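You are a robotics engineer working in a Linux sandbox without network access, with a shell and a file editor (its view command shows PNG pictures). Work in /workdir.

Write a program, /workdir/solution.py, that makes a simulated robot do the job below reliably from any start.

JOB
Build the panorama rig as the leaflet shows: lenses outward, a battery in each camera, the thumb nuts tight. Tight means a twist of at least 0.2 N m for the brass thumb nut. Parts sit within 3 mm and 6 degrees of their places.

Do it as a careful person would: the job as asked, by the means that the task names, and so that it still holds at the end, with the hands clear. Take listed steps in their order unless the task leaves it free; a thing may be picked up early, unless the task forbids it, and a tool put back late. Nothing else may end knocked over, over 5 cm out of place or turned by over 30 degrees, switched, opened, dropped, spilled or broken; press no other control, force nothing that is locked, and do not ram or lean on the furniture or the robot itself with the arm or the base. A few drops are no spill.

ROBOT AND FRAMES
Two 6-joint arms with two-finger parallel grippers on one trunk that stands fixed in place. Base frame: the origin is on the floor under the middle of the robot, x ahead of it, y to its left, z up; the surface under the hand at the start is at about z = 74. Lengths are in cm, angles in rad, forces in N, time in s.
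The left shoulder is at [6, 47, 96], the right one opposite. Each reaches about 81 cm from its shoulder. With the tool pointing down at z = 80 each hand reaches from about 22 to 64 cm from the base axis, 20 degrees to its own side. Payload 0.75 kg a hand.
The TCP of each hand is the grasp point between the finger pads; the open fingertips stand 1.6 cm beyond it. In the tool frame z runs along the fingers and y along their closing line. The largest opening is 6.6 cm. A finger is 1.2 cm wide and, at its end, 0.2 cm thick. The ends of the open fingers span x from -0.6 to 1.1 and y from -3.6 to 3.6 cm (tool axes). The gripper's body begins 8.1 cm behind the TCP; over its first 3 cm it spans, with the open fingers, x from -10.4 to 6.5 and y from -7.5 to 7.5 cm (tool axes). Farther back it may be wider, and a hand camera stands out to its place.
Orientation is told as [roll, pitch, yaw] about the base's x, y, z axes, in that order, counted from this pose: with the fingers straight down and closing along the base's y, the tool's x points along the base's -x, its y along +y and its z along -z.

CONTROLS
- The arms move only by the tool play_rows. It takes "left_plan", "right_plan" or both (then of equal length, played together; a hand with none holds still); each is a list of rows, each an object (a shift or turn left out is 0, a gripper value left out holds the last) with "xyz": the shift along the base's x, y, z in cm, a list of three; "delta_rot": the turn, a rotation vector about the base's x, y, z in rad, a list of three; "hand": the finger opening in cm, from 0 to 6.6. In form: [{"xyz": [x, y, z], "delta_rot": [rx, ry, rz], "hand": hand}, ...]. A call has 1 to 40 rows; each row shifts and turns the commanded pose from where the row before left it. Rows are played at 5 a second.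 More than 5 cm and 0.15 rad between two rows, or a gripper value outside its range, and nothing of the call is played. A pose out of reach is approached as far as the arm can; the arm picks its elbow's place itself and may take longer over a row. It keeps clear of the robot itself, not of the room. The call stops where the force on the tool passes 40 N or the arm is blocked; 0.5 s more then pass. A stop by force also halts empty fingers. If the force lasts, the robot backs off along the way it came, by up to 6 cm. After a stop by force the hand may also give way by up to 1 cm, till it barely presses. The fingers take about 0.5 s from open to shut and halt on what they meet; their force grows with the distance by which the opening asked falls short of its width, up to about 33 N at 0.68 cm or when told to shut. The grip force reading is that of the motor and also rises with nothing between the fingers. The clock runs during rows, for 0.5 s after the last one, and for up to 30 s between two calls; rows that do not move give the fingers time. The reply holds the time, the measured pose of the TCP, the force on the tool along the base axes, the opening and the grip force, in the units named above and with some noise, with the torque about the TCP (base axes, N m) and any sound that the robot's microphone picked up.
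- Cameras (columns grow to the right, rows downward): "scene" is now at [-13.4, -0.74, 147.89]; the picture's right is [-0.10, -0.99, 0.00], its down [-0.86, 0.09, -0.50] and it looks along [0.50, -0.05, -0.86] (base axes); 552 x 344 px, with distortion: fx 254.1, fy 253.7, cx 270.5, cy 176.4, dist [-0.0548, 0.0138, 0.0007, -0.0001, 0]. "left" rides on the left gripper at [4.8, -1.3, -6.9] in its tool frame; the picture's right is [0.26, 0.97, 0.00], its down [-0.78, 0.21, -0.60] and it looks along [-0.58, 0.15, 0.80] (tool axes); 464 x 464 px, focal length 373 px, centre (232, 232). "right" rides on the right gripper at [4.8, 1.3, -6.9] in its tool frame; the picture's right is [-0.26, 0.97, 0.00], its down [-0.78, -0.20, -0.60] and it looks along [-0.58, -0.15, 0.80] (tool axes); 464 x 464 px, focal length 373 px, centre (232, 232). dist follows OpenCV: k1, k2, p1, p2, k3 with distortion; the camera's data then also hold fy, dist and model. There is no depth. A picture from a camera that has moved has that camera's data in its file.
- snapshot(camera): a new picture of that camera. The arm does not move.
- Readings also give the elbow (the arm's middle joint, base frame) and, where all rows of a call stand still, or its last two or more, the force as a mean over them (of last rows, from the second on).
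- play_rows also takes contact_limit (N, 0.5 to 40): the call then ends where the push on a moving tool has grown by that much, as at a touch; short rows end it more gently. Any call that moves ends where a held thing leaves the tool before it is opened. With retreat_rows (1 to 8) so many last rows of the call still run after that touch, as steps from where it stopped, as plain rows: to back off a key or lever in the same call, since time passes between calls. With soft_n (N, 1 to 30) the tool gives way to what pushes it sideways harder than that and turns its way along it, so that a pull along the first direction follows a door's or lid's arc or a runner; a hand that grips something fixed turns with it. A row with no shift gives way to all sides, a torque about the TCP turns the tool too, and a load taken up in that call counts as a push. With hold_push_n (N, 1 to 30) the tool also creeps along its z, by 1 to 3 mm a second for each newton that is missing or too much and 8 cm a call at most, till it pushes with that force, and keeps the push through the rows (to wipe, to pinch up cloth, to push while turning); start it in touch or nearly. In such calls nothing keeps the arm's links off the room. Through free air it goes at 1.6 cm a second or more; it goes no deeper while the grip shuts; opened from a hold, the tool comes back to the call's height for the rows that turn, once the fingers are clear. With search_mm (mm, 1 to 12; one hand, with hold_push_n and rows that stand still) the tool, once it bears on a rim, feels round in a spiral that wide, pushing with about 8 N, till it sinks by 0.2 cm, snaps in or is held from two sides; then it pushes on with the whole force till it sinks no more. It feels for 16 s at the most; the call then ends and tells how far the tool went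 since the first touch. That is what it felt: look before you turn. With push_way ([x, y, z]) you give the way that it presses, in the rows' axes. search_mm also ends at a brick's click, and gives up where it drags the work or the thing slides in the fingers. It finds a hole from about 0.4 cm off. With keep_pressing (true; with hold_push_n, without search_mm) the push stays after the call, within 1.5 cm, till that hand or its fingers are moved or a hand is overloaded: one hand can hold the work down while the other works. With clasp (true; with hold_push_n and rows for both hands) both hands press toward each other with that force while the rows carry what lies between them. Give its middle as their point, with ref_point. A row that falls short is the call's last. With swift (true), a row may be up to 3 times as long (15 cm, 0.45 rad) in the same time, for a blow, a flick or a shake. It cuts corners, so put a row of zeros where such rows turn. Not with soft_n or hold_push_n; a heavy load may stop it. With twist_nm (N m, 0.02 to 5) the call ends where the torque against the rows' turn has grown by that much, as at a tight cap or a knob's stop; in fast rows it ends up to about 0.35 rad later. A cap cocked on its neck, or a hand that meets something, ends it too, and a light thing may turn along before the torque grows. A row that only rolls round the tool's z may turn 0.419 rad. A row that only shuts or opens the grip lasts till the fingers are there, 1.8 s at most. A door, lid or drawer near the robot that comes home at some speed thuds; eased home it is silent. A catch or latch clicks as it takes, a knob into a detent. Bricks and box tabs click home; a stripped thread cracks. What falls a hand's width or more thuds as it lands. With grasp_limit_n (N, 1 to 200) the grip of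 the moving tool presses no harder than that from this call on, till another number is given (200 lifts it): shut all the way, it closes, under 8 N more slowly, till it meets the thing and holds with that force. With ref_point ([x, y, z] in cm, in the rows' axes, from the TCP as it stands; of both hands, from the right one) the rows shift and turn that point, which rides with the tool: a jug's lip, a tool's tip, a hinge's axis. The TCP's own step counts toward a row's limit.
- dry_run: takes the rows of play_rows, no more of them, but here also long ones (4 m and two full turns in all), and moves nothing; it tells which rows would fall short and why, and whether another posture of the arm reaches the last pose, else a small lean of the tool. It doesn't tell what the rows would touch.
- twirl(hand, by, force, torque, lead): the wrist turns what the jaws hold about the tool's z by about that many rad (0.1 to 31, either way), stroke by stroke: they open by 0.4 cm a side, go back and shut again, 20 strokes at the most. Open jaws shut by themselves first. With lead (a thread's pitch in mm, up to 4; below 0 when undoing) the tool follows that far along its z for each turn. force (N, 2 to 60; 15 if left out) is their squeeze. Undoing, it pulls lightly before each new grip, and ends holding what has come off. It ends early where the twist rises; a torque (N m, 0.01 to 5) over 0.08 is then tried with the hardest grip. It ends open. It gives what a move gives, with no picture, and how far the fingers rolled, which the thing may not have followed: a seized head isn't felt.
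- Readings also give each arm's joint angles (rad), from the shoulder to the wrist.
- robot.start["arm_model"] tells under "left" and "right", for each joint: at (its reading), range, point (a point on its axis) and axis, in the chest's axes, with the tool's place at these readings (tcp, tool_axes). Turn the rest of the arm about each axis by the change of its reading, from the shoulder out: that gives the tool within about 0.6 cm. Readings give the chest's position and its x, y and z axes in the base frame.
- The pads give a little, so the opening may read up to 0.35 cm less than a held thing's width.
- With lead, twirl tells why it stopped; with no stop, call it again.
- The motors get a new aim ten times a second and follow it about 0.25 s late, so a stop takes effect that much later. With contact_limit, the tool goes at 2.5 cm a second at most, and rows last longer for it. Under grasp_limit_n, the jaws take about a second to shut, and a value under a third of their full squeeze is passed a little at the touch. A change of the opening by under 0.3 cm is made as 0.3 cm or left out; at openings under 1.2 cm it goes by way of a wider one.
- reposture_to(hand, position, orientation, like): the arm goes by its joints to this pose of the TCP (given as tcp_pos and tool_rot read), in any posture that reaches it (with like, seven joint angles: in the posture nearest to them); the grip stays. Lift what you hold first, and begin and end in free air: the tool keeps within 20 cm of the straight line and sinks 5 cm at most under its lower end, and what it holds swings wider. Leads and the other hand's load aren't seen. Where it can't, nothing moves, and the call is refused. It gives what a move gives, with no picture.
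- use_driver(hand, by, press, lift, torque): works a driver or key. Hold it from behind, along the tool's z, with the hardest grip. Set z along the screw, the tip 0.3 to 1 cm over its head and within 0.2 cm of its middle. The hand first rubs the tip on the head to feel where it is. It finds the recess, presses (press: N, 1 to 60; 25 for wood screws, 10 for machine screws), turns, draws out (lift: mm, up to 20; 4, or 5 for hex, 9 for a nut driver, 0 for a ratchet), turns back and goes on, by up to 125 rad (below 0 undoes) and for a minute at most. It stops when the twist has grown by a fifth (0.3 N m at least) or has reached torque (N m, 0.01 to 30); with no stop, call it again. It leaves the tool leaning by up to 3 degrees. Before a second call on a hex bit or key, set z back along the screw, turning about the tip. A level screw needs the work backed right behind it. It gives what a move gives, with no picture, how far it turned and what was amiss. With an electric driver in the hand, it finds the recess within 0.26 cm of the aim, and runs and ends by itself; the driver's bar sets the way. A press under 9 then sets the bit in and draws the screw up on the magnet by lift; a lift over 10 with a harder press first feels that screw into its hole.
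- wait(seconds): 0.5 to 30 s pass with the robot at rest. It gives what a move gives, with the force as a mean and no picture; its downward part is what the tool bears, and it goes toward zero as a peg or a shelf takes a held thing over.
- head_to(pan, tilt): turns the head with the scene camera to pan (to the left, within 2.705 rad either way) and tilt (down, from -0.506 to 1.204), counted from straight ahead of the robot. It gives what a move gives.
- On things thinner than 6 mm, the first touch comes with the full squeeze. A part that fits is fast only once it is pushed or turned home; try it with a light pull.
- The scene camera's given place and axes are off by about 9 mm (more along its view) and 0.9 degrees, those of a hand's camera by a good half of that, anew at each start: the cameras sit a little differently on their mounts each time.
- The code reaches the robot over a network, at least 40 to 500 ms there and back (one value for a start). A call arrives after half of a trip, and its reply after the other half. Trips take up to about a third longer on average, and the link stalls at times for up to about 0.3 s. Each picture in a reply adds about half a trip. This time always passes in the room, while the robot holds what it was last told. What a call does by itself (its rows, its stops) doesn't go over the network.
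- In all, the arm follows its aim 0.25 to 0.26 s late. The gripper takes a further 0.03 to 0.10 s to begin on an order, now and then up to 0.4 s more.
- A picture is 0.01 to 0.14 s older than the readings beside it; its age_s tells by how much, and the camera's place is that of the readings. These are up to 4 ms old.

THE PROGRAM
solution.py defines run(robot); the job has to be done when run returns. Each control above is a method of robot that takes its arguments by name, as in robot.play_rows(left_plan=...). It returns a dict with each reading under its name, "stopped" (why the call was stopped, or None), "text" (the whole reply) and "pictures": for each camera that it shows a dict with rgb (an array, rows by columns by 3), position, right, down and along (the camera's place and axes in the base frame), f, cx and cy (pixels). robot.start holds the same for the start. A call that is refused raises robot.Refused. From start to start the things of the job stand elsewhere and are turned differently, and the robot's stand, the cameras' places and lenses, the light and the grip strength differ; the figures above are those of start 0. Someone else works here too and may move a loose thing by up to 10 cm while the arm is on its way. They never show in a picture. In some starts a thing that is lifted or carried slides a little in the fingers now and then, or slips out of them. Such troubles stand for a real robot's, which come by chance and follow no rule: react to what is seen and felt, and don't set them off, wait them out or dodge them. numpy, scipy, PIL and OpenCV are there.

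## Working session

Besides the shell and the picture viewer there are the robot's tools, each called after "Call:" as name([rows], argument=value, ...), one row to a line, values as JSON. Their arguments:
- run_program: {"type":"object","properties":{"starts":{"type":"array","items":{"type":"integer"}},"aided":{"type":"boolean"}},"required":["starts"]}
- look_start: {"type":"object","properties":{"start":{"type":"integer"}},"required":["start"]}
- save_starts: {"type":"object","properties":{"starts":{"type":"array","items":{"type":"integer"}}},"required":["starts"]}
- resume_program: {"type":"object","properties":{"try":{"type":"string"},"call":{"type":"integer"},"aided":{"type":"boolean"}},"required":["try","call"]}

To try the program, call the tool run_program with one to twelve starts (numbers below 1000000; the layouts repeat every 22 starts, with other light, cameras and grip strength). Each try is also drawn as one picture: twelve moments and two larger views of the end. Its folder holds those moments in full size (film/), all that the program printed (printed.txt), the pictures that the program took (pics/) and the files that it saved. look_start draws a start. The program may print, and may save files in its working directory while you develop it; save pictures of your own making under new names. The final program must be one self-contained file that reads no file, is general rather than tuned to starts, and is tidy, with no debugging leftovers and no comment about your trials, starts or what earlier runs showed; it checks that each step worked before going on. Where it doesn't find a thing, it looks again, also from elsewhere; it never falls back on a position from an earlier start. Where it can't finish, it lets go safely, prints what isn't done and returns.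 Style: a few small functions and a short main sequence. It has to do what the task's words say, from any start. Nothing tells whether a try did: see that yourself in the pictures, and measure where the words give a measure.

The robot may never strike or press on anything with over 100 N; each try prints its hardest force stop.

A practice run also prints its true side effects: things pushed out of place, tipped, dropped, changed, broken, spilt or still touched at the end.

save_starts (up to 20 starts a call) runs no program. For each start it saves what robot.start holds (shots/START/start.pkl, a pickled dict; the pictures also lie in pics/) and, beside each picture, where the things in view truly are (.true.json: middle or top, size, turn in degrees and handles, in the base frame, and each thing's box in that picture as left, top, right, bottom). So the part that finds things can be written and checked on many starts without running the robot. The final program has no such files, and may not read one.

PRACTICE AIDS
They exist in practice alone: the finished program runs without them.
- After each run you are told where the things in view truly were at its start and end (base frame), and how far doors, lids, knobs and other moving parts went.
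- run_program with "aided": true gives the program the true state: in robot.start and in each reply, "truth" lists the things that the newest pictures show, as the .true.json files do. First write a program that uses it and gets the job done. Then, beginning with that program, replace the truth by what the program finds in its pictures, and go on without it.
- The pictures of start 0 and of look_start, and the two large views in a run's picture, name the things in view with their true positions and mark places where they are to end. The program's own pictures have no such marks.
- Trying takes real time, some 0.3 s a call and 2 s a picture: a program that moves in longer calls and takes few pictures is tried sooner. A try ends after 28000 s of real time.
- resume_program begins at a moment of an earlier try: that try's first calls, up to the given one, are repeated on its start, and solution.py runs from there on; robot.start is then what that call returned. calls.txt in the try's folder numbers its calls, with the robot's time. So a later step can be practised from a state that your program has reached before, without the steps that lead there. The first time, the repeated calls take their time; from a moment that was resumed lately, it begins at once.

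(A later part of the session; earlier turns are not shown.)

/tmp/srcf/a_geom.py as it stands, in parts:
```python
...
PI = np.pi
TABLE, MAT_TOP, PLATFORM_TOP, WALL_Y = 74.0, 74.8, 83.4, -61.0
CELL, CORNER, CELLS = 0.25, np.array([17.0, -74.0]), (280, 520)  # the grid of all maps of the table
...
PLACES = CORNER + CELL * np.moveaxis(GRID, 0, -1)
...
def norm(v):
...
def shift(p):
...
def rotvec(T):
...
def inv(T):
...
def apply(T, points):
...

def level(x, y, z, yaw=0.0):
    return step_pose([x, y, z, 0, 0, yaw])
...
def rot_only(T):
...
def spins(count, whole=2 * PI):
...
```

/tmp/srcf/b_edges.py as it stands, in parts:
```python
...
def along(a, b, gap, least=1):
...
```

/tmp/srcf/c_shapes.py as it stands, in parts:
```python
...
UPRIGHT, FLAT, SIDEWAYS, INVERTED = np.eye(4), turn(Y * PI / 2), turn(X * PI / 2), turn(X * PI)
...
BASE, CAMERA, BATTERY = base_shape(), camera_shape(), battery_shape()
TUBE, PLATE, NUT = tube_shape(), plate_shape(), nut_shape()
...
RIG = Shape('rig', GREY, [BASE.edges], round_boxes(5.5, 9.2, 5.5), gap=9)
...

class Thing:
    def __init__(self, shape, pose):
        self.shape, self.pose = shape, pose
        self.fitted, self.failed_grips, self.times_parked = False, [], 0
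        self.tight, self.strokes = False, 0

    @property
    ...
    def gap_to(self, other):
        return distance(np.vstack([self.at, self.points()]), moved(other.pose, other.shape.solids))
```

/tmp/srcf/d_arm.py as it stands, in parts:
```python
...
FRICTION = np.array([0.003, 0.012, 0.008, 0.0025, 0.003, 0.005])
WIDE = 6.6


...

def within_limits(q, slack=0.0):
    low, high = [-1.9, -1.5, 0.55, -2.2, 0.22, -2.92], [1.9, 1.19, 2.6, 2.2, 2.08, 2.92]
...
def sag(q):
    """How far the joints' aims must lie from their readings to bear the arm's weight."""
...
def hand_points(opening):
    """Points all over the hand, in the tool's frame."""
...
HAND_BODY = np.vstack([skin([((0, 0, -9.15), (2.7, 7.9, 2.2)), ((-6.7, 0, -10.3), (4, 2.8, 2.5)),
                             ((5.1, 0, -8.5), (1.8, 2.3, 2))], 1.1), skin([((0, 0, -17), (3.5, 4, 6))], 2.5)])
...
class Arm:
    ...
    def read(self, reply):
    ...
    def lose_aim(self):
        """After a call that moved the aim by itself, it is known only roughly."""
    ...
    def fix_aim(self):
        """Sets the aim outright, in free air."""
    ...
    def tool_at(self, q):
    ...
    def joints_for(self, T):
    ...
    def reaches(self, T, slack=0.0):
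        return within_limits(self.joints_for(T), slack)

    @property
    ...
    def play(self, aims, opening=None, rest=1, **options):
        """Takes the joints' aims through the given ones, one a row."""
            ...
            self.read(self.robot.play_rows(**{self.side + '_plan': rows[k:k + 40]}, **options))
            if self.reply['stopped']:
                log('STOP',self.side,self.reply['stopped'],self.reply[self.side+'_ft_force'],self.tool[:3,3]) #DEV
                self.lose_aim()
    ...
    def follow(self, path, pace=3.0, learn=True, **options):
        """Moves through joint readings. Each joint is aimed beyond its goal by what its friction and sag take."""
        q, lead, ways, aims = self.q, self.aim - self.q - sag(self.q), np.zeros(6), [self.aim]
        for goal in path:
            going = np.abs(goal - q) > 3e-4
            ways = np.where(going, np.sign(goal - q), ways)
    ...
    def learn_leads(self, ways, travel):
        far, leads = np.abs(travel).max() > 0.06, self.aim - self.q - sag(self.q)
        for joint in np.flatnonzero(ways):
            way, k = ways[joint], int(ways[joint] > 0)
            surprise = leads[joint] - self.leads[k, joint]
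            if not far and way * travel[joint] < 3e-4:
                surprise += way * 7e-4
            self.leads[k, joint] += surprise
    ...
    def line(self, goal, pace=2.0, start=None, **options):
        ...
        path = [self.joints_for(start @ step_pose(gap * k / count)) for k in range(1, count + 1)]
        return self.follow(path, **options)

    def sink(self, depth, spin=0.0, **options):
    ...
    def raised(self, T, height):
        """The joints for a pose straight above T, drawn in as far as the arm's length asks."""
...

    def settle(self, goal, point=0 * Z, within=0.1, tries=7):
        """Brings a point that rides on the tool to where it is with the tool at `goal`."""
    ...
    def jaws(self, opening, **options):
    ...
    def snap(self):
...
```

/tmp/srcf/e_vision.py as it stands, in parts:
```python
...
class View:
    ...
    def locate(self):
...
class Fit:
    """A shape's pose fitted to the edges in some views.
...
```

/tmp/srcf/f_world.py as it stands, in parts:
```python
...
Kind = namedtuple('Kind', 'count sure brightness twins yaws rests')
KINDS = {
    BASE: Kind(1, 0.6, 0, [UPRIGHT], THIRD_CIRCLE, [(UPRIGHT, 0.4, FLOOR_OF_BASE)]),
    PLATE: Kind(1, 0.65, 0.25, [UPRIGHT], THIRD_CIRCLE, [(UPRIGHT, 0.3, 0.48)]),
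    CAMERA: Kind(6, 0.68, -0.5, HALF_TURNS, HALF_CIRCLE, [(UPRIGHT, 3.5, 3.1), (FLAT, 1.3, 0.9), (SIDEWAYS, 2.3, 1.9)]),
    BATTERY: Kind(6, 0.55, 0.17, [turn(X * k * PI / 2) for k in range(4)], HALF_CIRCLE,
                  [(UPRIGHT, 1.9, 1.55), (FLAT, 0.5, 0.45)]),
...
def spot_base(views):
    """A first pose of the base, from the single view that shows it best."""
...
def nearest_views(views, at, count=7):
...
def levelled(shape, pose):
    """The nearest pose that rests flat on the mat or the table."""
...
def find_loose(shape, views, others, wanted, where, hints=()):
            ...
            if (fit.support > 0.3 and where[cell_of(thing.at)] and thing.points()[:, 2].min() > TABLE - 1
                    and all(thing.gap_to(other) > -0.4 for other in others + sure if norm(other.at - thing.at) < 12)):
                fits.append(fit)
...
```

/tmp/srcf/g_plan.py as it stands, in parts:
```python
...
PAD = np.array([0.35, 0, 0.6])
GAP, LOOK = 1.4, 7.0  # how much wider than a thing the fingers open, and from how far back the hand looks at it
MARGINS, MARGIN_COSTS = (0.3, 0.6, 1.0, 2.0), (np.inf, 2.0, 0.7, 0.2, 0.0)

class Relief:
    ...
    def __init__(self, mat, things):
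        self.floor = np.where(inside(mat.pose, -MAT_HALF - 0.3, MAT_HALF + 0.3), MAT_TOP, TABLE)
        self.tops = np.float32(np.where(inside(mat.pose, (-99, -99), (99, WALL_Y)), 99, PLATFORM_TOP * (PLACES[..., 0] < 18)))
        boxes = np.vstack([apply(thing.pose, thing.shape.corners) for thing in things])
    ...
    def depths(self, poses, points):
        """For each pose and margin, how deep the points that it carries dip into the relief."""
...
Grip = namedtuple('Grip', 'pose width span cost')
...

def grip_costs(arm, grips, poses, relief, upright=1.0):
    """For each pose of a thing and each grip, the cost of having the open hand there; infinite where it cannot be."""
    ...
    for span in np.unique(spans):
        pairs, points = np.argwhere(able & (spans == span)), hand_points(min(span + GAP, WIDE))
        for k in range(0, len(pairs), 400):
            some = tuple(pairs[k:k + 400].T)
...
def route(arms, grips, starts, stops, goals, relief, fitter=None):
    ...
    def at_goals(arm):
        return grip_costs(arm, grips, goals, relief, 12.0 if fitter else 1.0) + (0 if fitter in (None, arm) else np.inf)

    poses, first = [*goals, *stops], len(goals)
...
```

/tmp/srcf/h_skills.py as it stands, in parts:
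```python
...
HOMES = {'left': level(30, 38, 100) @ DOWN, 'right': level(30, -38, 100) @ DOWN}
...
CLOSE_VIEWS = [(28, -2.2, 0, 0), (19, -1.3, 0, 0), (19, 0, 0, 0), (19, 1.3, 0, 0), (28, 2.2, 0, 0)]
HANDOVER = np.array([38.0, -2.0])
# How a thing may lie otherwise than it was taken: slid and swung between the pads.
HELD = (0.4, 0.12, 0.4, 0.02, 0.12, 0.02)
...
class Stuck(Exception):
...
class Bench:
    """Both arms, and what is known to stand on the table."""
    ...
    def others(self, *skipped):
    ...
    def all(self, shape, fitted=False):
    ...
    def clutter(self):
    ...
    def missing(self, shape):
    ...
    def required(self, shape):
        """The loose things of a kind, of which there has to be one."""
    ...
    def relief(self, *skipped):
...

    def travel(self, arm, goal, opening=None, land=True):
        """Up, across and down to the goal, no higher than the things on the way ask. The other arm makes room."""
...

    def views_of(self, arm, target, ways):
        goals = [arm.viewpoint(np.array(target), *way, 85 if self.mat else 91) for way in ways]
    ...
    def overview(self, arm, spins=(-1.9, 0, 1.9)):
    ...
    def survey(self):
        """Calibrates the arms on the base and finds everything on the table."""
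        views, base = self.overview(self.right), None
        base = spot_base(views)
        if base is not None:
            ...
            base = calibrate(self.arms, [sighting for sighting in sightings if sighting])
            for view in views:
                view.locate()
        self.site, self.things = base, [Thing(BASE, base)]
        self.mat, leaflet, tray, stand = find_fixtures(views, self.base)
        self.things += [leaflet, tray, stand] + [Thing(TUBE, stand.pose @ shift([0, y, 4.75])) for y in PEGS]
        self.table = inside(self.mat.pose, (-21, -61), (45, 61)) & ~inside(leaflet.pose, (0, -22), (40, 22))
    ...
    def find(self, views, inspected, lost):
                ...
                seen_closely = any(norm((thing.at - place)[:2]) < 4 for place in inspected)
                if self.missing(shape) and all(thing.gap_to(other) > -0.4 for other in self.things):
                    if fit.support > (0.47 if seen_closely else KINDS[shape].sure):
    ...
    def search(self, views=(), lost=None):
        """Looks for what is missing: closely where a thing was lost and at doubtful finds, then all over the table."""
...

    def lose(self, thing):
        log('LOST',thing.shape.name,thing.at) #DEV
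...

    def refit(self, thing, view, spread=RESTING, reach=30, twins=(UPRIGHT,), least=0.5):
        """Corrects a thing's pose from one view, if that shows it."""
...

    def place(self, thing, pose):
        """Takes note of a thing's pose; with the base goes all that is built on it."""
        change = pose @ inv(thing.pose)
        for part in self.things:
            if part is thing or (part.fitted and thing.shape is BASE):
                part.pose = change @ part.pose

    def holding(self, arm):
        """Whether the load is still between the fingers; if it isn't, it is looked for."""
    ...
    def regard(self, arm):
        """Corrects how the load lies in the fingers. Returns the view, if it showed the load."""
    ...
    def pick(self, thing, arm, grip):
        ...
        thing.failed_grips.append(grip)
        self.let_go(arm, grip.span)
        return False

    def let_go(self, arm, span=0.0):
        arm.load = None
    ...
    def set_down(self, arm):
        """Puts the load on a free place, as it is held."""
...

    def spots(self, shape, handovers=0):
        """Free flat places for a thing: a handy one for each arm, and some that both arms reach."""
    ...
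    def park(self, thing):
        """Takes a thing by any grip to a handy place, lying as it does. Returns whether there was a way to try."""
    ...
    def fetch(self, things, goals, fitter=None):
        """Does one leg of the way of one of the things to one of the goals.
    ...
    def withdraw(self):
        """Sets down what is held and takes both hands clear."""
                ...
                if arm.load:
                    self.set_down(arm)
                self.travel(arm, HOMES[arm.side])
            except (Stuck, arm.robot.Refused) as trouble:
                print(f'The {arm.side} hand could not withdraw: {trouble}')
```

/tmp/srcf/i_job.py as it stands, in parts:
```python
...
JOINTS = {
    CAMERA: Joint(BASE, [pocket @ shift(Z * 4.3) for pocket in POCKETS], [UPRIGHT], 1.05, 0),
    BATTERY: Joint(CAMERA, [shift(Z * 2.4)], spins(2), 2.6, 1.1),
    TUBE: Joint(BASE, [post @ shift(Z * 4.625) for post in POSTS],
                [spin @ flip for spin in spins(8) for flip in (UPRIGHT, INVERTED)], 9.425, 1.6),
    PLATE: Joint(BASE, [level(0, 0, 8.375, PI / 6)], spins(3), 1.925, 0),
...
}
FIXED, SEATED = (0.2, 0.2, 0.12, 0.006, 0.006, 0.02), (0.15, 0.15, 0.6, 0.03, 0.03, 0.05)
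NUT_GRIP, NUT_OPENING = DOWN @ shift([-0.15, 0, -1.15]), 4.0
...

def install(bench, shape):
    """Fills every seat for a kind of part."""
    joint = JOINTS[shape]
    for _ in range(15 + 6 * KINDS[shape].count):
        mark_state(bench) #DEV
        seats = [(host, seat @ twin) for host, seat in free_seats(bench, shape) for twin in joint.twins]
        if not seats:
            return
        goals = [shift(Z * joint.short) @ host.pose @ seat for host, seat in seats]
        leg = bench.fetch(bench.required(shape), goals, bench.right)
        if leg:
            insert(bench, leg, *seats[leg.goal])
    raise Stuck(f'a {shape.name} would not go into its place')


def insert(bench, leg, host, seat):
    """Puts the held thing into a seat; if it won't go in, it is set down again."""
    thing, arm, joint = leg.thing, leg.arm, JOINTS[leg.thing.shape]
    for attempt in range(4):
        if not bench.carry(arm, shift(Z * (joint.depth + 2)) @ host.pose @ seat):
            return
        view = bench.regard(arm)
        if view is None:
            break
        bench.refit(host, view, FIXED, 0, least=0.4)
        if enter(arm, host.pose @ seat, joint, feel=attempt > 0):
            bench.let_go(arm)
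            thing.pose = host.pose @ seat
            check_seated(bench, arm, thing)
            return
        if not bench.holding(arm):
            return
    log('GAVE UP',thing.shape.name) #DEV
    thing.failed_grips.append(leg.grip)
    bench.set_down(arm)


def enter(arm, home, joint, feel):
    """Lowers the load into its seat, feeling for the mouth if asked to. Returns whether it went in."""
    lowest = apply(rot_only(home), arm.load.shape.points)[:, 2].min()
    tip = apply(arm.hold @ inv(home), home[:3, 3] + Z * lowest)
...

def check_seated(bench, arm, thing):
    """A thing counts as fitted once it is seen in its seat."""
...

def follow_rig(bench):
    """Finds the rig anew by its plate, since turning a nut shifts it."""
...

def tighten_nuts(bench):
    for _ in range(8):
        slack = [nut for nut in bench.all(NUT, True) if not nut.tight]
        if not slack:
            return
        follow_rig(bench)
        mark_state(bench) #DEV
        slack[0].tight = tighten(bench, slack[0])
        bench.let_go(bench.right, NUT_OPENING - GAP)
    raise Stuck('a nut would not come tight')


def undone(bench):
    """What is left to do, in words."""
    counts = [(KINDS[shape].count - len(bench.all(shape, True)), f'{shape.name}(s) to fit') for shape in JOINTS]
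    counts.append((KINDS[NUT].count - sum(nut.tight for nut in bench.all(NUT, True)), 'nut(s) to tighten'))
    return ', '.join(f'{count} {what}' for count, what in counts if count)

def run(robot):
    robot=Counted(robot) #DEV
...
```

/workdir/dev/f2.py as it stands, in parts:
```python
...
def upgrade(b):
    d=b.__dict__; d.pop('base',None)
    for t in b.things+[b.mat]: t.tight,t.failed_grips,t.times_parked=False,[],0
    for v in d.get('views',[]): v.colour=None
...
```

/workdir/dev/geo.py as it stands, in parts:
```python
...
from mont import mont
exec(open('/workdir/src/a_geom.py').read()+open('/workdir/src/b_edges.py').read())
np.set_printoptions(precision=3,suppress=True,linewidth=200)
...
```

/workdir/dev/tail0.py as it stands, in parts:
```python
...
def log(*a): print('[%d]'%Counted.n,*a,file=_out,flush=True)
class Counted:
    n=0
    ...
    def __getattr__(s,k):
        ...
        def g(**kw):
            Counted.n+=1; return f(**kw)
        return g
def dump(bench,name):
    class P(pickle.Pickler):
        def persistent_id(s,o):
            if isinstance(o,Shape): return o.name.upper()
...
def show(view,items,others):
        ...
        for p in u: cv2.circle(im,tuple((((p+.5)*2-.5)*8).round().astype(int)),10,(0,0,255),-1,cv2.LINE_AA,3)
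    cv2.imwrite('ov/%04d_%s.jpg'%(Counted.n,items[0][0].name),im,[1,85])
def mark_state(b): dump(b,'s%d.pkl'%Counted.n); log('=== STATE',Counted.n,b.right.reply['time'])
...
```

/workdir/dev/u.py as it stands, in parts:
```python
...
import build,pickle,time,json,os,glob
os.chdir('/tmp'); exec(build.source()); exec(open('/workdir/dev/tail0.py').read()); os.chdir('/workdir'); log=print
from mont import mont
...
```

View /workdir/view/a.png

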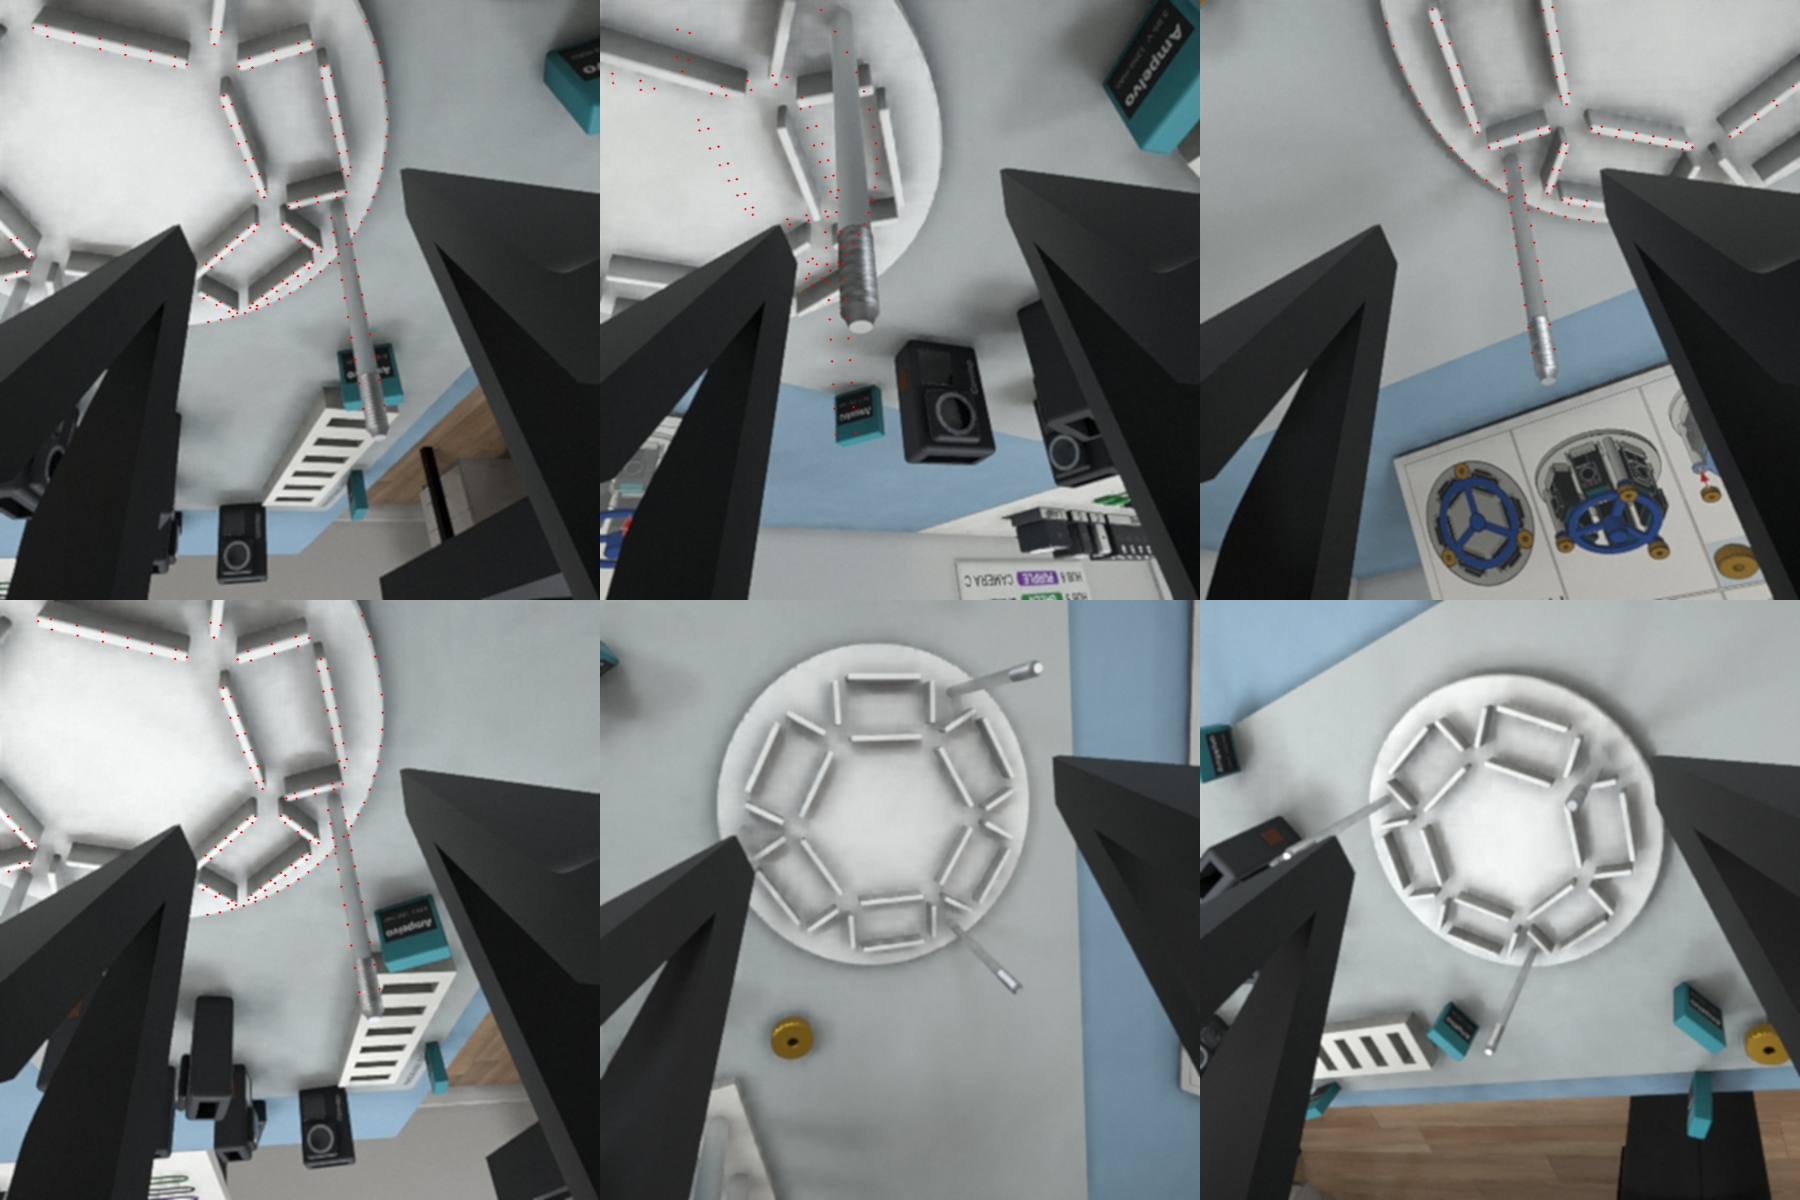

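```bash
cd /workdir && python3 - <<'E'
exec(open('/workdir/dev/ed.py').read())
# ---- shapes
sub('c_shapes.py',"""        self.shape, self.pose = shape, pose
        self.fitted, self.failed_grips, self.times_parked = False, [], 0
        self.tight, self.strokes = False, 0
""","""        self.shape, self.pose, self.host = shape, pose, host
        self.failed_grips, self.times_parked, self.strokes, self.tight = [], 0, 0, False
""")
sub('c_shapes.py',"""class Thing:
    def __init__(self, shape, pose):""","""class Thing:
    \"\"\"Something on the table; once it is fitted, it has a host that it sits in.\"\"\"

    def __init__(self, shape, pose, host=None):""")
sub('a_geom.py',"""def level(x, y, z, yaw=0.0):""","""def alike(A, B, cm, rad):
    return norm((A - B)[:3, 3]) < cm and norm(rotvec(inv(A) @ B)) < rad


def level(x, y, z, yaw=0.0):""")
# ---- arm
sub('d_arm.py',"""WIDE = 6.6
""","""LOWEST, HIGHEST = np.array([-1.9, -1.5, 0.55, -2.2, 0.22, -2.92]), np.array([1.9, 1.19, 2.6, 2.2, 2.08, 2.92])
WIDE = 6.6
""")
between('d_arm.py',"def within_limits","def sag","")
sub('d_arm.py',"""        return within_limits(self.joints_for(T), slack)
""","""        q = self.joints_for(T)
        return ((q > LOWEST + slack) & (q < HIGHEST - slack)).all(-1)
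""")
sub('d_arm.py',"""            if self.reply['stopped']:
                log('STOP',self.side,self.reply['stopped'],""","""            if self.reply['stopped'] or 'out of reach' in self.reply['text']:
                log('STOP',self.side,self.reply['stopped'],[l for l in self.reply['text'].splitlines() if 'out of reach' in l],""")
sub('d_arm.py',"""        for goal in path:
            going""","""        for goal in np.clip(path, LOWEST - 0.08, HIGHEST + 0.035):
            going""")
sub('d_arm.py',"""        far, leads = np.abs(travel).max() > 0.06, self.aim - self.q - sag(self.q)
""","""        far, leads = np.abs(travel).max() > 0.06, self.aim - self.q - sag(self.q)
        if np.abs(leads).max() > 0.055:
            log('ADRIFT',self.side,leads*100) #DEV
            self.lose_aim()
            return
""")
sub('d_arm.py',"""        return self.follow(path, **options)
""","""        if not self.reaches(goal, -0.08): log('UNREACHABLE',self.side,path[-1]) #DEV
        return self.reaches(goal, -0.08) and self.follow(path, **options)
""")
sub('d_arm.py',"""    def settle(self,""","""    def rise(self, height):
        return self.follow([self.raised(self.tool, h) for h in np.arange(height, 0, -1.5)[::-1]], 1.5)

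    def settle(self,""")
# ---- world
sub('f_world.py',"BASE: Kind(1, 0.6, 0, [UPRIGHT],","BASE: Kind(1, 0.6, 0, spins(2),")
# ---- plan
sub('g_plan.py',"""GAP, LOOK = 1.4, 7.0  # how much wider than a thing the fingers open, and from how far back the hand looks at it
""","""GAP, RELEASE = 1.4, 0.9  # how much wider than a thing the fingers open to take it and to let it go
LOOK = 7.0  # from how far back the hand looks at it
""")
sub('g_plan.py',"PLATFORM_TOP * (PLACES[..., 0] < 18)))","PLATFORM_TOP * (PLACES[..., 0] < PLATFORM_X)))")
sub('a_geom.py',"TABLE, MAT_TOP, PLATFORM_TOP, WALL_Y = 74.0, 74.8, 83.4, -61.0","TABLE, MAT_TOP, WALL_Y = 74.0, 74.8, -61.0\nPLATFORM_X, PLATFORM_TOP = 19.0, 84.4  # the robot's own platform, with the clearance that the arms keep")
sub('g_plan.py',"def grip_costs(arm, grips, poses, relief, upright=1.0):","def grip_costs(arm, grips, poses, relief, upright=1.0, gap=GAP):")
sub('g_plan.py',"""        pairs, points = np.argwhere(able & (spans == span)), hand_points(min(span + GAP, WIDE))
""","""        pairs = np.argwhere(able & (spans == span))
        points = np.vstack([hand_points(min(span + gap, WIDE)), HAND_BODY[::5] - Z * LOOK])
""")
sub('g_plan.py',"""        return grip_costs(arm, grips, goals, relief, 12.0 if fitter else 1.0) + (0 if fitter in (None, arm) else np.inf)
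""","""        costs = grip_costs(arm, grips, goals, relief, 12.0 if fitter else 1.0, RELEASE)
        return costs + (0 if fitter in (None, arm) else np.inf)
""")
E
grep -n "fitted\|within_limits" src/*.py dev/tail0.py dev/p1.py dev/f2.py dev/u.py; python3 - <<'E'
exec(open('/workdir/dev/u.py').read())
L=[]
for f in glob.glob('runs/030_start*/s*.pkl'):
    if 'start11' in f or 'start12' in f or 'start9' in f or 'start19' in f: continue
    b=undump(f,None); L+=[np.abs(a.leads).max(0) for a in b.arms]
print(np.percentile(L,[50,90,99,100],axis=0)*100)
E
```

```text
src/c_shapes.py:123:    """Something on the table; once it is fitted, it has a host that it sits in."""
src/e_vision.py:92:    """A shape's pose fitted to the edges in some views.
src/h_skills.py:33:    def all(self, shape, fitted=False):
src/h_skills.py:34:        return [thing for thing in self.things if thing.shape is shape and thing.fitted == fitted]
src/h_skills.py:171:            if part is thing or (part.fitted and thing.shape is BASE):
src/i_job.py:130:    """A thing counts as fitted once it is seen in its seat."""
src/i_job.py:135:    thing.fitted = norm(thing.at - home[:3, 3]) < 0.45 and thing.pose[:3, 2] @ home[:3, 2] > np.cos(0.1)
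src/i_job.py:136:    if not thing.fitted: log('NOT SEATED') #DEV
dev/p1.py:9:    def ins(bench,leg,host,seat): leg.thing.pose=host.pose@seat; leg.thing.fitted=True; leg.arm.load=None; legs[-1]=legs[-1].replace('R0','').replace('R1 ','')
dev/p1.py:18:            for t,(h,seat) in zip(b.all(sh),free_seats(b,sh)): t.pose=h.pose@seat; t.fitted=True
[[0.68 1.98 1.25 0.44 0.72 0.92]
 [1.2  2.77 2.25 1.06 1.5  1.65]
 [1.68 3.76 3.53 1.84 2.71 2.38]
 [2.13 4.44 4.32 2.68 3.42 3.22]]
```

```bash
cd /workdir && python3 - <<'E'
exec(open('/workdir/dev/ed.py').read())
f='h_skills.py'
sub(f,"thing.shape is shape and thing.fitted == fitted]","thing.shape is shape and bool(thing.host) == fitted]")
sub(f,"HANDOVER = np.array([38.0, -2.0])\n","HANDOVER, HOVER = np.array([38.0, -2.0]), 2.8\n")
between(f,"    def travel(self","    def views_of",'''    def send_home(self, arm):
        for _ in range(4):
            if alike(arm.tool, HOMES[arm.side], 5, PI):
                return
            self.fly(arm, HOMES[arm.side])
        raise Stuck(f'the {arm.side} arm could not get out of the way')

    def travel(self, arm, goal, opening=None, land=True):
        self.send_home(self.left if arm is self.right else self.right)
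        return self.fly(arm, goal, opening, land)

    def fly(self, arm, goal, opening=None, land=True):
        """Up, across and down to the goal, no higher than the things on the way ask; higher after a stop."""
        end = arm.joints_for(goal)
        count = int(max(np.abs(end - arm.q).max() / 0.11, norm((goal - arm.tool)[:3, 3]) / 1.5)) + 2
        poses = np.array([arm.tool_at(q) for q in np.linspace(arm.q, end, count)])
        points = hand_points(max(arm.opening, opening or 0))
        if arm.load:
            points = np.vstack([points, apply(shift(Z * 1.2) @ arm.hold, arm.load.shape.points)])
            points = np.vstack([points, apply(arm.hold, arm.load.shape.points)])
        lowest = (poses[:, 2, :3] @ points.T).min(1) + poses[:, 2, 3]
        needs = 88 - lowest
        if self.mat:
            needs = np.maximum(self.relief(arm.load).depths(poses, points)[:, -1] + 0.6, MAT_TOP + 1.6 - lowest)
        needs = np.max([np.r_[needs[1:], 0], needs, np.r_[0, needs[:-1]]], 0) + 2 * arm.adrift
        heights = np.minimum(np.maximum.accumulate(needs), np.maximum.accumulate(needs[::-1])[::-1])
        if heights[0] > 0.3 and not arm.rise(heights[0]):
            return False
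        if arm.adrift:
            arm.fix_aim()
        if not arm.follow([arm.raised(T, h) for T, h in zip(poses, heights)][1:], opening=opening):
            return False
        descent = [arm.raised(goal, h) for h in np.arange(0, heights[-1], 1.5)[::-1]]
        return not land or heights[-1] < 0.1 or arm.follow(descent, 1.5)

''')
sub(f,"""            points = np.vstack([points, apply(shift(Z * 1.2) @ arm.hold, arm.load.shape.points)])
            points = np.vstack([points, apply(arm.hold, arm.load.shape.points)])
""","""            points = np.vstack([points] + [apply(shift(Z * slid) @ arm.hold, arm.load.shape.points) for slid in (0, 1.2)])
""")
sub(f,"""        views, base = self.overview(self.right), None
        base = spot_base(views)""","""        views = self.overview(self.right)
        base = spot_base(views)""")
sub(f,"""            for view in views:
                view.locate()
""","""            for view in views:
                view.locate()
            near = nearest_views(views, base[:3, 3])
            base = max((base @ twin for twin in KINDS[BASE].twins), key=lambda T: Fit(BASE, T, near, (), (5, 3, 2)).merit)
""")
between(f,"    def lose(self","    def refit",'''    def forget(self, thing):
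        self.things.remove(thing)
        for part in [part for part in self.things if part.host is thing]:
            self.forget(part)

    def lose(self, thing):
        """Finds a thing anew, from all sides."""
        log('LOST',thing.shape.name,thing.at) #DEV
        self.forget(thing)
        self.search(lost=thing)

''')
between(f,"    def place(self","    def holding",'''    def place(self, thing, pose):
        """Takes note of a thing's pose; all that is fitted to it goes along."""
        for part in self.things:
            if part.host is thing:
                self.place(part, pose @ inv(thing.pose) @ part.pose)
        thing.pose = pose

''')
between(f,"    def let_go(self","    def spots",'''    def let_go(self, arm, opening=None):
        arm.load = None
        arm.jaws(opening or arm.opening + 0.1 + RELEASE)
        if not arm.line(arm.tool @ shift(-Z * LOOK), 1.5):
            arm.rise(LOOK)

    def carry(self, arm, pose):
        """Takes the load to a pose. Returns whether it is still held."""
        for _ in range(4):
            arrived = self.travel(arm, pose @ inv(arm.hold))
            if not arrived:
                arm.play([], rest=2)
            if not self.holding(arm) or arrived:
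                return arm.load is not None
        raise Stuck(f'the {arm.load.shape.name} could not be carried')

    def release_costs(self, arm, poses, backs=(0, 0.5)):
        """The cost of letting the load go at each pose, held as it is; the fingers may be a little in the way."""
        grips = [Grip(inv(arm.hold) @ shift(-Z * back), arm.width, arm.opening, 5 * back) for back in backs]
        return grip_costs(arm, grips, poses, self.relief(arm.load), gap=RELEASE).min(1)

    def landing(self, arm):
        """A free place for the load: level if the hand can turn so, else as it hangs."""
        thing = arm.load
        for attitude in levelled(thing.shape, thing.pose), thing.pose:
            poses = resting(thing.shape, self.spots(thing.shape, 2), [rot_only(attitude)], self.relief(thing))
            costs = self.release_costs(arm, poses, (0, 0.5, 1, 2))
            if np.isfinite(costs).any():
                return poses[costs.argmin()]
        raise Stuck(f'no place was found for the {thing.shape.name}')

    def put(self, arm, pose=None):
        """Sets the load down at a pose or on any free place, and sees how it stands; from all sides if in doubt."""
        thing, sure = arm.load, pose is not None
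        for _ in range(3):
            if pose is None or np.isinf(self.release_costs(arm, [pose])[0]):
                pose = self.landing(arm)
                log('  landing',pose[:3,3]) #DEV
            if not self.carry(arm, shift(Z * HOVER) @ pose):
                return
            hold = arm.hold
            sure &= self.regard(arm) is not None
            if alike(hold, arm.hold, 1.0, 0.08):
                break
        goal = pose @ inv(arm.hold)
        if arm.line(shift(Z * 0.7) @ goal, 1.0):
            arm.line(shift(Z * -0.3) @ goal, 0.5, learn=False)
        log('  down',(thing.pose-pose)[:3,3]) #DEV
        sure &= alike(thing.pose, pose, 1.2, 0.15)
        self.let_go(arm)
        thing.pose = shift((thing.at - pose[:3, 3]) * [1, 1, 0]) @ pose
        if not (sure and self.refit(thing, arm.snap())):
            self.lose(thing)

''')
sub(f,"        self.let_go(arm, grip.span)\n","        self.let_go(arm, grip.span + GAP)\n")
sub(f,"""                    self.set_down(arm)
                self.travel(arm, HOMES[arm.side])
""","""                    self.put(arm)
                self.send_home(arm)
""")
f='i_job.py'
between(f,"def install(bench","def enter(",'''def install(bench, shape):
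    """Fills every seat for a kind of part. What has fallen on the rig is taken off first."""
    joint = JOINTS[shape]
    for _ in range(15 + 6 * KINDS[shape].count):
        mark_state(bench) #DEV
        seats = [(host, seat @ twin) for host, seat in free_seats(bench, shape) for twin in joint.twins]
        if not seats:
            return
        strays = [thing for thing in bench.clutter() if thing.gap_to(Thing(RIG, bench.base.pose)) < -1]
        if any(bench.park(thing) for thing in strays if thing.shape is not shape and thing.times_parked < 4):
            continue
        things = [thing for thing in strays if thing.shape is shape][:1] or bench.required(shape)
        leg = bench.fetch(things, [shift(Z * joint.short) @ host.pose @ seat for host, seat in seats], bench.right)
        if leg:
            insert(bench, leg, *seats[leg.goal])
    raise Stuck(f'a {shape.name} would not go into its place')


def insert(bench, leg, host, seat):
    """Puts the held thing into a seat. If it won't go in, or shifts too much in the fingers, it is set down again."""
    thing, arm, joint = leg.thing, leg.arm, JOINTS[leg.thing.shape]
    for attempt in range(4):
        if not bench.carry(arm, shift(Z * (joint.depth + HOVER)) @ host.pose @ seat):
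            return
        hold, view = arm.hold, bench.regard(arm)
        if view is None or not alike(hold, arm.hold, *((0.7, 0.15) if attempt else (2.5, 0.3))):
            break
        bench.refit(host, view, FIXED, 0, least=0.4)
        if np.isinf(bench.release_costs(arm, [shift(Z * joint.short) @ host.pose @ seat])[0]):
            break
        if enter(arm, host.pose @ seat, joint, feel=attempt > 0):
            bench.let_go(arm)
            check_seated(bench, thing, host, seat)
            return
        if not bench.holding(arm):
            return
    log('GAVE UP',thing.shape.name) #DEV
    bench.put(arm)


''')
between(f,"def check_seated","def follow_rig",'''def seated(bench, thing, home, views):
    """Whether the views show a thing in its seat."""
    fit = Fit(thing.shape, home, views, bench.others(thing), (8, 5, 3, 2, 2), SEATED)
    log('  seated',thing.shape.name,'%.2f'%fit.support,fit.count,(fit.pose-home)[:3,3],np.degrees(rotvec(fit.pose@inv(home)))); show(views[0],[(thing.shape,fit.pose)],bench.others(thing)) #DEV
    return fit.support > 0.4 and alike(fit.pose, home, 0.45, 0.1)


def check_seated(bench, thing, host, seat):
    """A thing counts as fitted once it is seen in its seat."""
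    arm, thing.pose = bench.right, host.pose @ seat
    view = arm.snap()
    if seated(bench, thing, thing.pose, [view]) or seated(bench, thing, thing.pose, bench.views_of(arm, thing.at, CLOSE_VIEWS)):
        thing.host = host
    elif not bench.refit(thing, view, SEATED, 0):
        bench.lose(thing)
    if not thing.host: log('NOT SEATED') #DEV


def inspect(bench):
    """Looks at the open rig from round about. Just what is then seen in its seat counts as fitted."""
    views = bench.views_of(bench.right, bench.base.at + Z * 6, RIG_VIEWS)
    for shape in CAMERA, BATTERY, TUBE:
        for thing in bench.all(shape, True):
            if not seated(bench, thing, thing.pose, views):
                log('UNSEATED',shape.name,thing.at) #DEV
                bench.forget(thing)
        for host, seat in free_seats(bench, shape):
            home = host.pose @ seat
            there = [thing for thing in bench.all(shape) if norm(thing.at - home[:3, 3]) < 1.5]
            thing = there[0] if there else Thing(shape, home)
            if (there or bench.missing(shape)) and seated(bench, thing, home, views):
                log('ADOPTED',shape.name,thing.at) #DEV
                thing.pose, thing.host = home, host
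                bench.things += [] if there else [thing]
    bench.search(views)


''')
sub(f,"        bench.let_go(bench.right, NUT_OPENING - GAP)\n","        bench.let_go(bench.right, NUT_OPENING)\n")
sub(f,"FIXED, SEATED = (0.2, 0.2, 0.12, 0.006, 0.006, 0.02),","RIG_VIEWS = [(24, -2.4, 0.4, 0), (22, -1.3, 0, 0.25), (22, 0, 0, 0), (22, 1.3, 0, -0.25), (24, 2.4, 0.4, 0)]\nFIXED, SEATED = (0.2, 0.2, 0.12, 0.001, 0.001, 0.02),")
between(f,"def run(robot)",None,'''def build(bench):
    """Fits the parts in the leaflet's order; till the plate covers them, all are checked after each kind."""
    if not bench.all(CAMERA, True):
        prepare_site(bench)
    for _ in range(12):
        shape = next((shape for shape in JOINTS if free_seats(bench, shape)), None)
        if shape is None:
            return
        install(bench, shape)
        if not bench.all(PLATE, True):
            inspect(bench)
    raise Stuck('the parts would not stay in their places')


def start_over(bench):
    """After a setback: takes the hands clear and finds all loose things anew."""
    bench.withdraw()
    for thing in bench.clutter():
        bench.forget(thing)
    if bench.all(CAMERA, True) and not bench.all(PLATE, True):
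        inspect(bench)
    bench.search()


def run(robot):
    robot=Counted(robot) #DEV
    bench = Bench(robot)
    for _ in range(3):
        try:
            start_over(bench) if bench.mat else bench.survey()
            mark_state(bench) #DEV
            build(bench)
            tighten_nuts(bench)
            break
        except (Stuck, robot.Refused) as trouble:
            log('SETBACK',trouble) #DEV
            print(f'Setback: {trouble}')
    bench.withdraw()
    print(f'Not done: {undone(bench)}' if undone(bench) else 'The rig is built and its nuts are tight.')
    log('END',undone(bench)) #DEV
''')
sub('/workdir/dev/tail0.py',"""            Counted.n+=1; return f(**kw)
""","""            Counted.n+=1
            try: r=f(**kw)
            except s.Refused as e: log('REFUSED',k,e); _rec((k,kw,'Refused')); raise
            _rec((k,kw,{a:({c:{x:y for x,y in p.items() if x!='rgb'} for c,p in b.items()} if a=='pictures' else b) for a,b in r.items()})); return r
""")
sub('/workdir/dev/tail0.py',"class Counted:","_recf=open('replies.pkl','wb')\ndef _rec(x): pickle.dump(x,_recf); _recf.flush()\nclass Counted:")
sub('/workdir/dev/p1.py',"leg.thing.fitted=True","leg.thing.host=host")
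sub('/workdir/dev/p1.py',"t.fitted=True","t.host=h")
sub('/workdir/dev/p1.py',"legs=[]\n","legs=[]\n    for t in b.things+[b.mat]: t.host=None\n")
sub('/workdir/dev/f2.py',"t.tight,t.failed_grips,t.times_parked=False,[],0","t.tight,t.failed_grips,t.times_parked,t.host=False,[],0,None")
E
cp /tmp/wb/*.pkl dev/; export OMP_NUM_THREADS=1 OPENBLAS_NUM_THREADS=1; (python3 dev/p1.py 0 1 2 3 4 5 6 7 8 9 > /tmp/fa.txt 2>&1 &) ; python3 dev/p1.py 10 11 12 13 14 15 16 17 18 19 > /tmp/fb.txt 2>&1; sleep 15; cat /tmp/fa.txt /tmp/fb.txt | cut -c1-330
```

```text
0 42s 31 base [ 49. -27.] 47 plaR0> basR14> camL15> camL38*3.5> camR0> camR30> batR15 batL15>
1 43s 31 base [ 48. -27.] 47 plaR0> basR14> camL10> batL15> batL15>
2 39s 32 base [ 51. -29.] 49 basR14> camL15> camL45*2.5> batL15> batL45> batL45>
3 35s 34 base [ 54. -33.] 50 plaR0> nutR2> basR20> camR15 camL30> batL16> batL29> batL45> nutR30
4 36s 31 base [ 50. -29.] 47 plaR0> basR14> camL15> camL15> camL15> camL15> camL45> batR18 batL29> batL30> batL46> nutR12>
5 38s 32 base [ 50. -28.] 48 plaR0> basR14> camL12> camL3> camL15> camL15> batL30>
6 35s 31 base [ 51. -29.] 48 plaR0> nutR1> basR26> camR15 camL15> camL15> camL15> camL15> camL29> batL15>
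7 34s 30 base [ 52. -34.] 47 plaR0> basR14> camL15> camL15> camL15> camL15> camL32> camL60> batR15
8 34s 33 base [ 52. -34.] 47 plaR0> nutR1> nutR0> basR14> camL15> camL15> batL15> batL30>
9 42s 37 base [ 52. -32.] 48 plaR0> basR14> camL15> camL30> camL45*2.5> camL45> batL5> batL15> batL30> batR45> nutR22 nutR27>
10 44s 33 base [ 48. -25.] 47 plaR0> nutR1> basR14> camL30> batL2>
11 42s 34 base [ 52. -32.] 48 plaR0> nutR1> basR20> camL30> camL41> batR15 batL30> batL30> batL29> batL45> nutR26 nutR30>
12 37s 33 base [ 51. -32.] 47 plaR0> nutR1> nutR2> basR14> camL15> camL39> batR17 batL30> batL45>
13 39s 36 base [ 51. -32.] 47 plaR0> nutR1> basR20> camL13> camL15> camL15> batL3> batL45> batL45>
14 41s 31 base [ 48. -28.] 46 plaR0> basR14> camL13> camL15> camL6> camL45> batL28> batL45>
15 STUCK a battery was not found []
15 35s 27 base [ 48. -30.] 46 plaR0> basR14> camL13> batR14 batL45>
16 40s 36 base [ 51. -34.] 47 plaR0> nutR1> nutR2> basR20> camL14> camL15> camL30> camL60*2.2>
17 34s 32 base [ 52. -32.] 49 plaR0> nutR1> basR20> camL15> camL15> camL15> camL15> camL15> camL45> batR20 batL16> batL15> nutR37
18 40s 31 base [ 48. -26.] 47 plaR0> basR14> camR7 camR15 camL16> camL45> batL16>
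19 42s 32 base [ 48. -25.] 47 plaR0> basR14> batL2> batL45*1.1> batR45>
```

```bash
cd /workdir && python3 - <<'E'
exec(open('/workdir/dev/ed.py').read())
sub('h_skills.py',"""        for _ in range(3):
            if pose is None or np.isinf(self.release_costs(arm, [pose])[0]):""","""        for attempt in range(3):
            if pose is None or (attempt and np.isinf(self.release_costs(arm, [pose])[0])):""")
sub('i_job.py',"""        if np.isinf(bench.release_costs(arm, [shift(Z * joint.short) @ host.pose @ seat])[0]):
            break
""","""        if (not alike(inv(leg.grip.pose), arm.hold, 0.5, 0.08)
                and np.isinf(bench.release_costs(arm, [shift(Z * joint.short) @ host.pose @ seat])[0])):
            break
""")
sub('c_shapes.py',"""        return distance(np.vstack([self.at, self.points()]), moved(other.pose, other.shape.solids))
""","""        return distance(np.vstack([self.at, self.points()]), moved(other.pose, other.shape.solids))

    def has_room(self, others):
        \"\"\"Whether it lies in none of the others; a battery may stick in a fitted camera.\"\"\"
        return all(self.gap_to(other) > -0.4 or (self.shape is BATTERY and other.shape is CAMERA and other.host)
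                   for other in others)
""")
sub('f_world.py',"""                    and all(thing.gap_to(other) > -0.4 for other in others + sure if norm(other.at - thing.at) < 12)):""","""                    and thing.has_room(others + sure)):""")
sub('h_skills.py',"all(thing.gap_to(other) > -0.4 for other in self.things):","thing.has_room(self.things):")
between('i_job.py',"def tighten_nuts","def undone",'''def tighten_nuts(bench):
    for _ in range(8):
        nut = next((nut for nut in bench.all(NUT, True) if not nut.tight), None)
        if nut is None:
            return
        follow_rig(bench)
        mark_state(bench) #DEV
        nut.tight = tighten(bench, nut)
        bench.let_go(bench.right, NUT_OPENING)
        if not nut.tight and not seated(bench, nut, nut.pose, bench.views_of(bench.right, nut.at, CLOSE_VIEWS)):
            bench.lose(nut)
            install(bench, NUT)
    raise Stuck('a nut would not come tight')


''')
sub('i_job.py',"show(views[0],[(thing.shape,fit.pose)],bench.others(thing))","views and show(views[len(views)//2],[(thing.shape,fit.pose)],bench.others(thing))")
sub('/workdir/dev/tail0.py',"cv2.imwrite('ov/%04d_%s.jpg'%(Counted.n,items[0][0].name),im,[1,85])","k=len([f for f in os.listdir('ov') if f.startswith('%04d'%Counted.n)]); cv2.imwrite('ov/%04d_%d%s.jpg'%(Counted.n,k,items[0][0].name),im,[1,80])")
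E
python3 dev/build.py dev/tail0.py; cat >> dev/u.py <<'E'
def replies(run):
    out=[]; f=open(f'/workdir/runs/{run}/replies.pkl','rb')
    while True:
        try: out.append(pickle.load(f))
        except EOFError: return out
class Replay:
    """Plays a recorded try's replies back from call n+1 on."""
    class Refused(Exception): pass
    def __init__(s,run,n=0): s.run,s.n,s.R=run,n,replies(run); s.start={}
    def __getattr__(s,k):
        def g(**kw):
            name,args,r=s.R[s.n]; s.n+=1; Counted.n=s.n
            assert name==k,('diverged',s.n,name,k)
            if r=='Refused': raise s.Refused()
            if k=='snapshot': r={'pictures':{kw['camera']:dict(r['pictures'][kw['camera']],rgb=pic_at(s.run,s.n)['rgb'])}}
            return r
        return g
E
python3 -m pyflakes solution.py 2>/dev/null | head
```

```text
1769 lines
```

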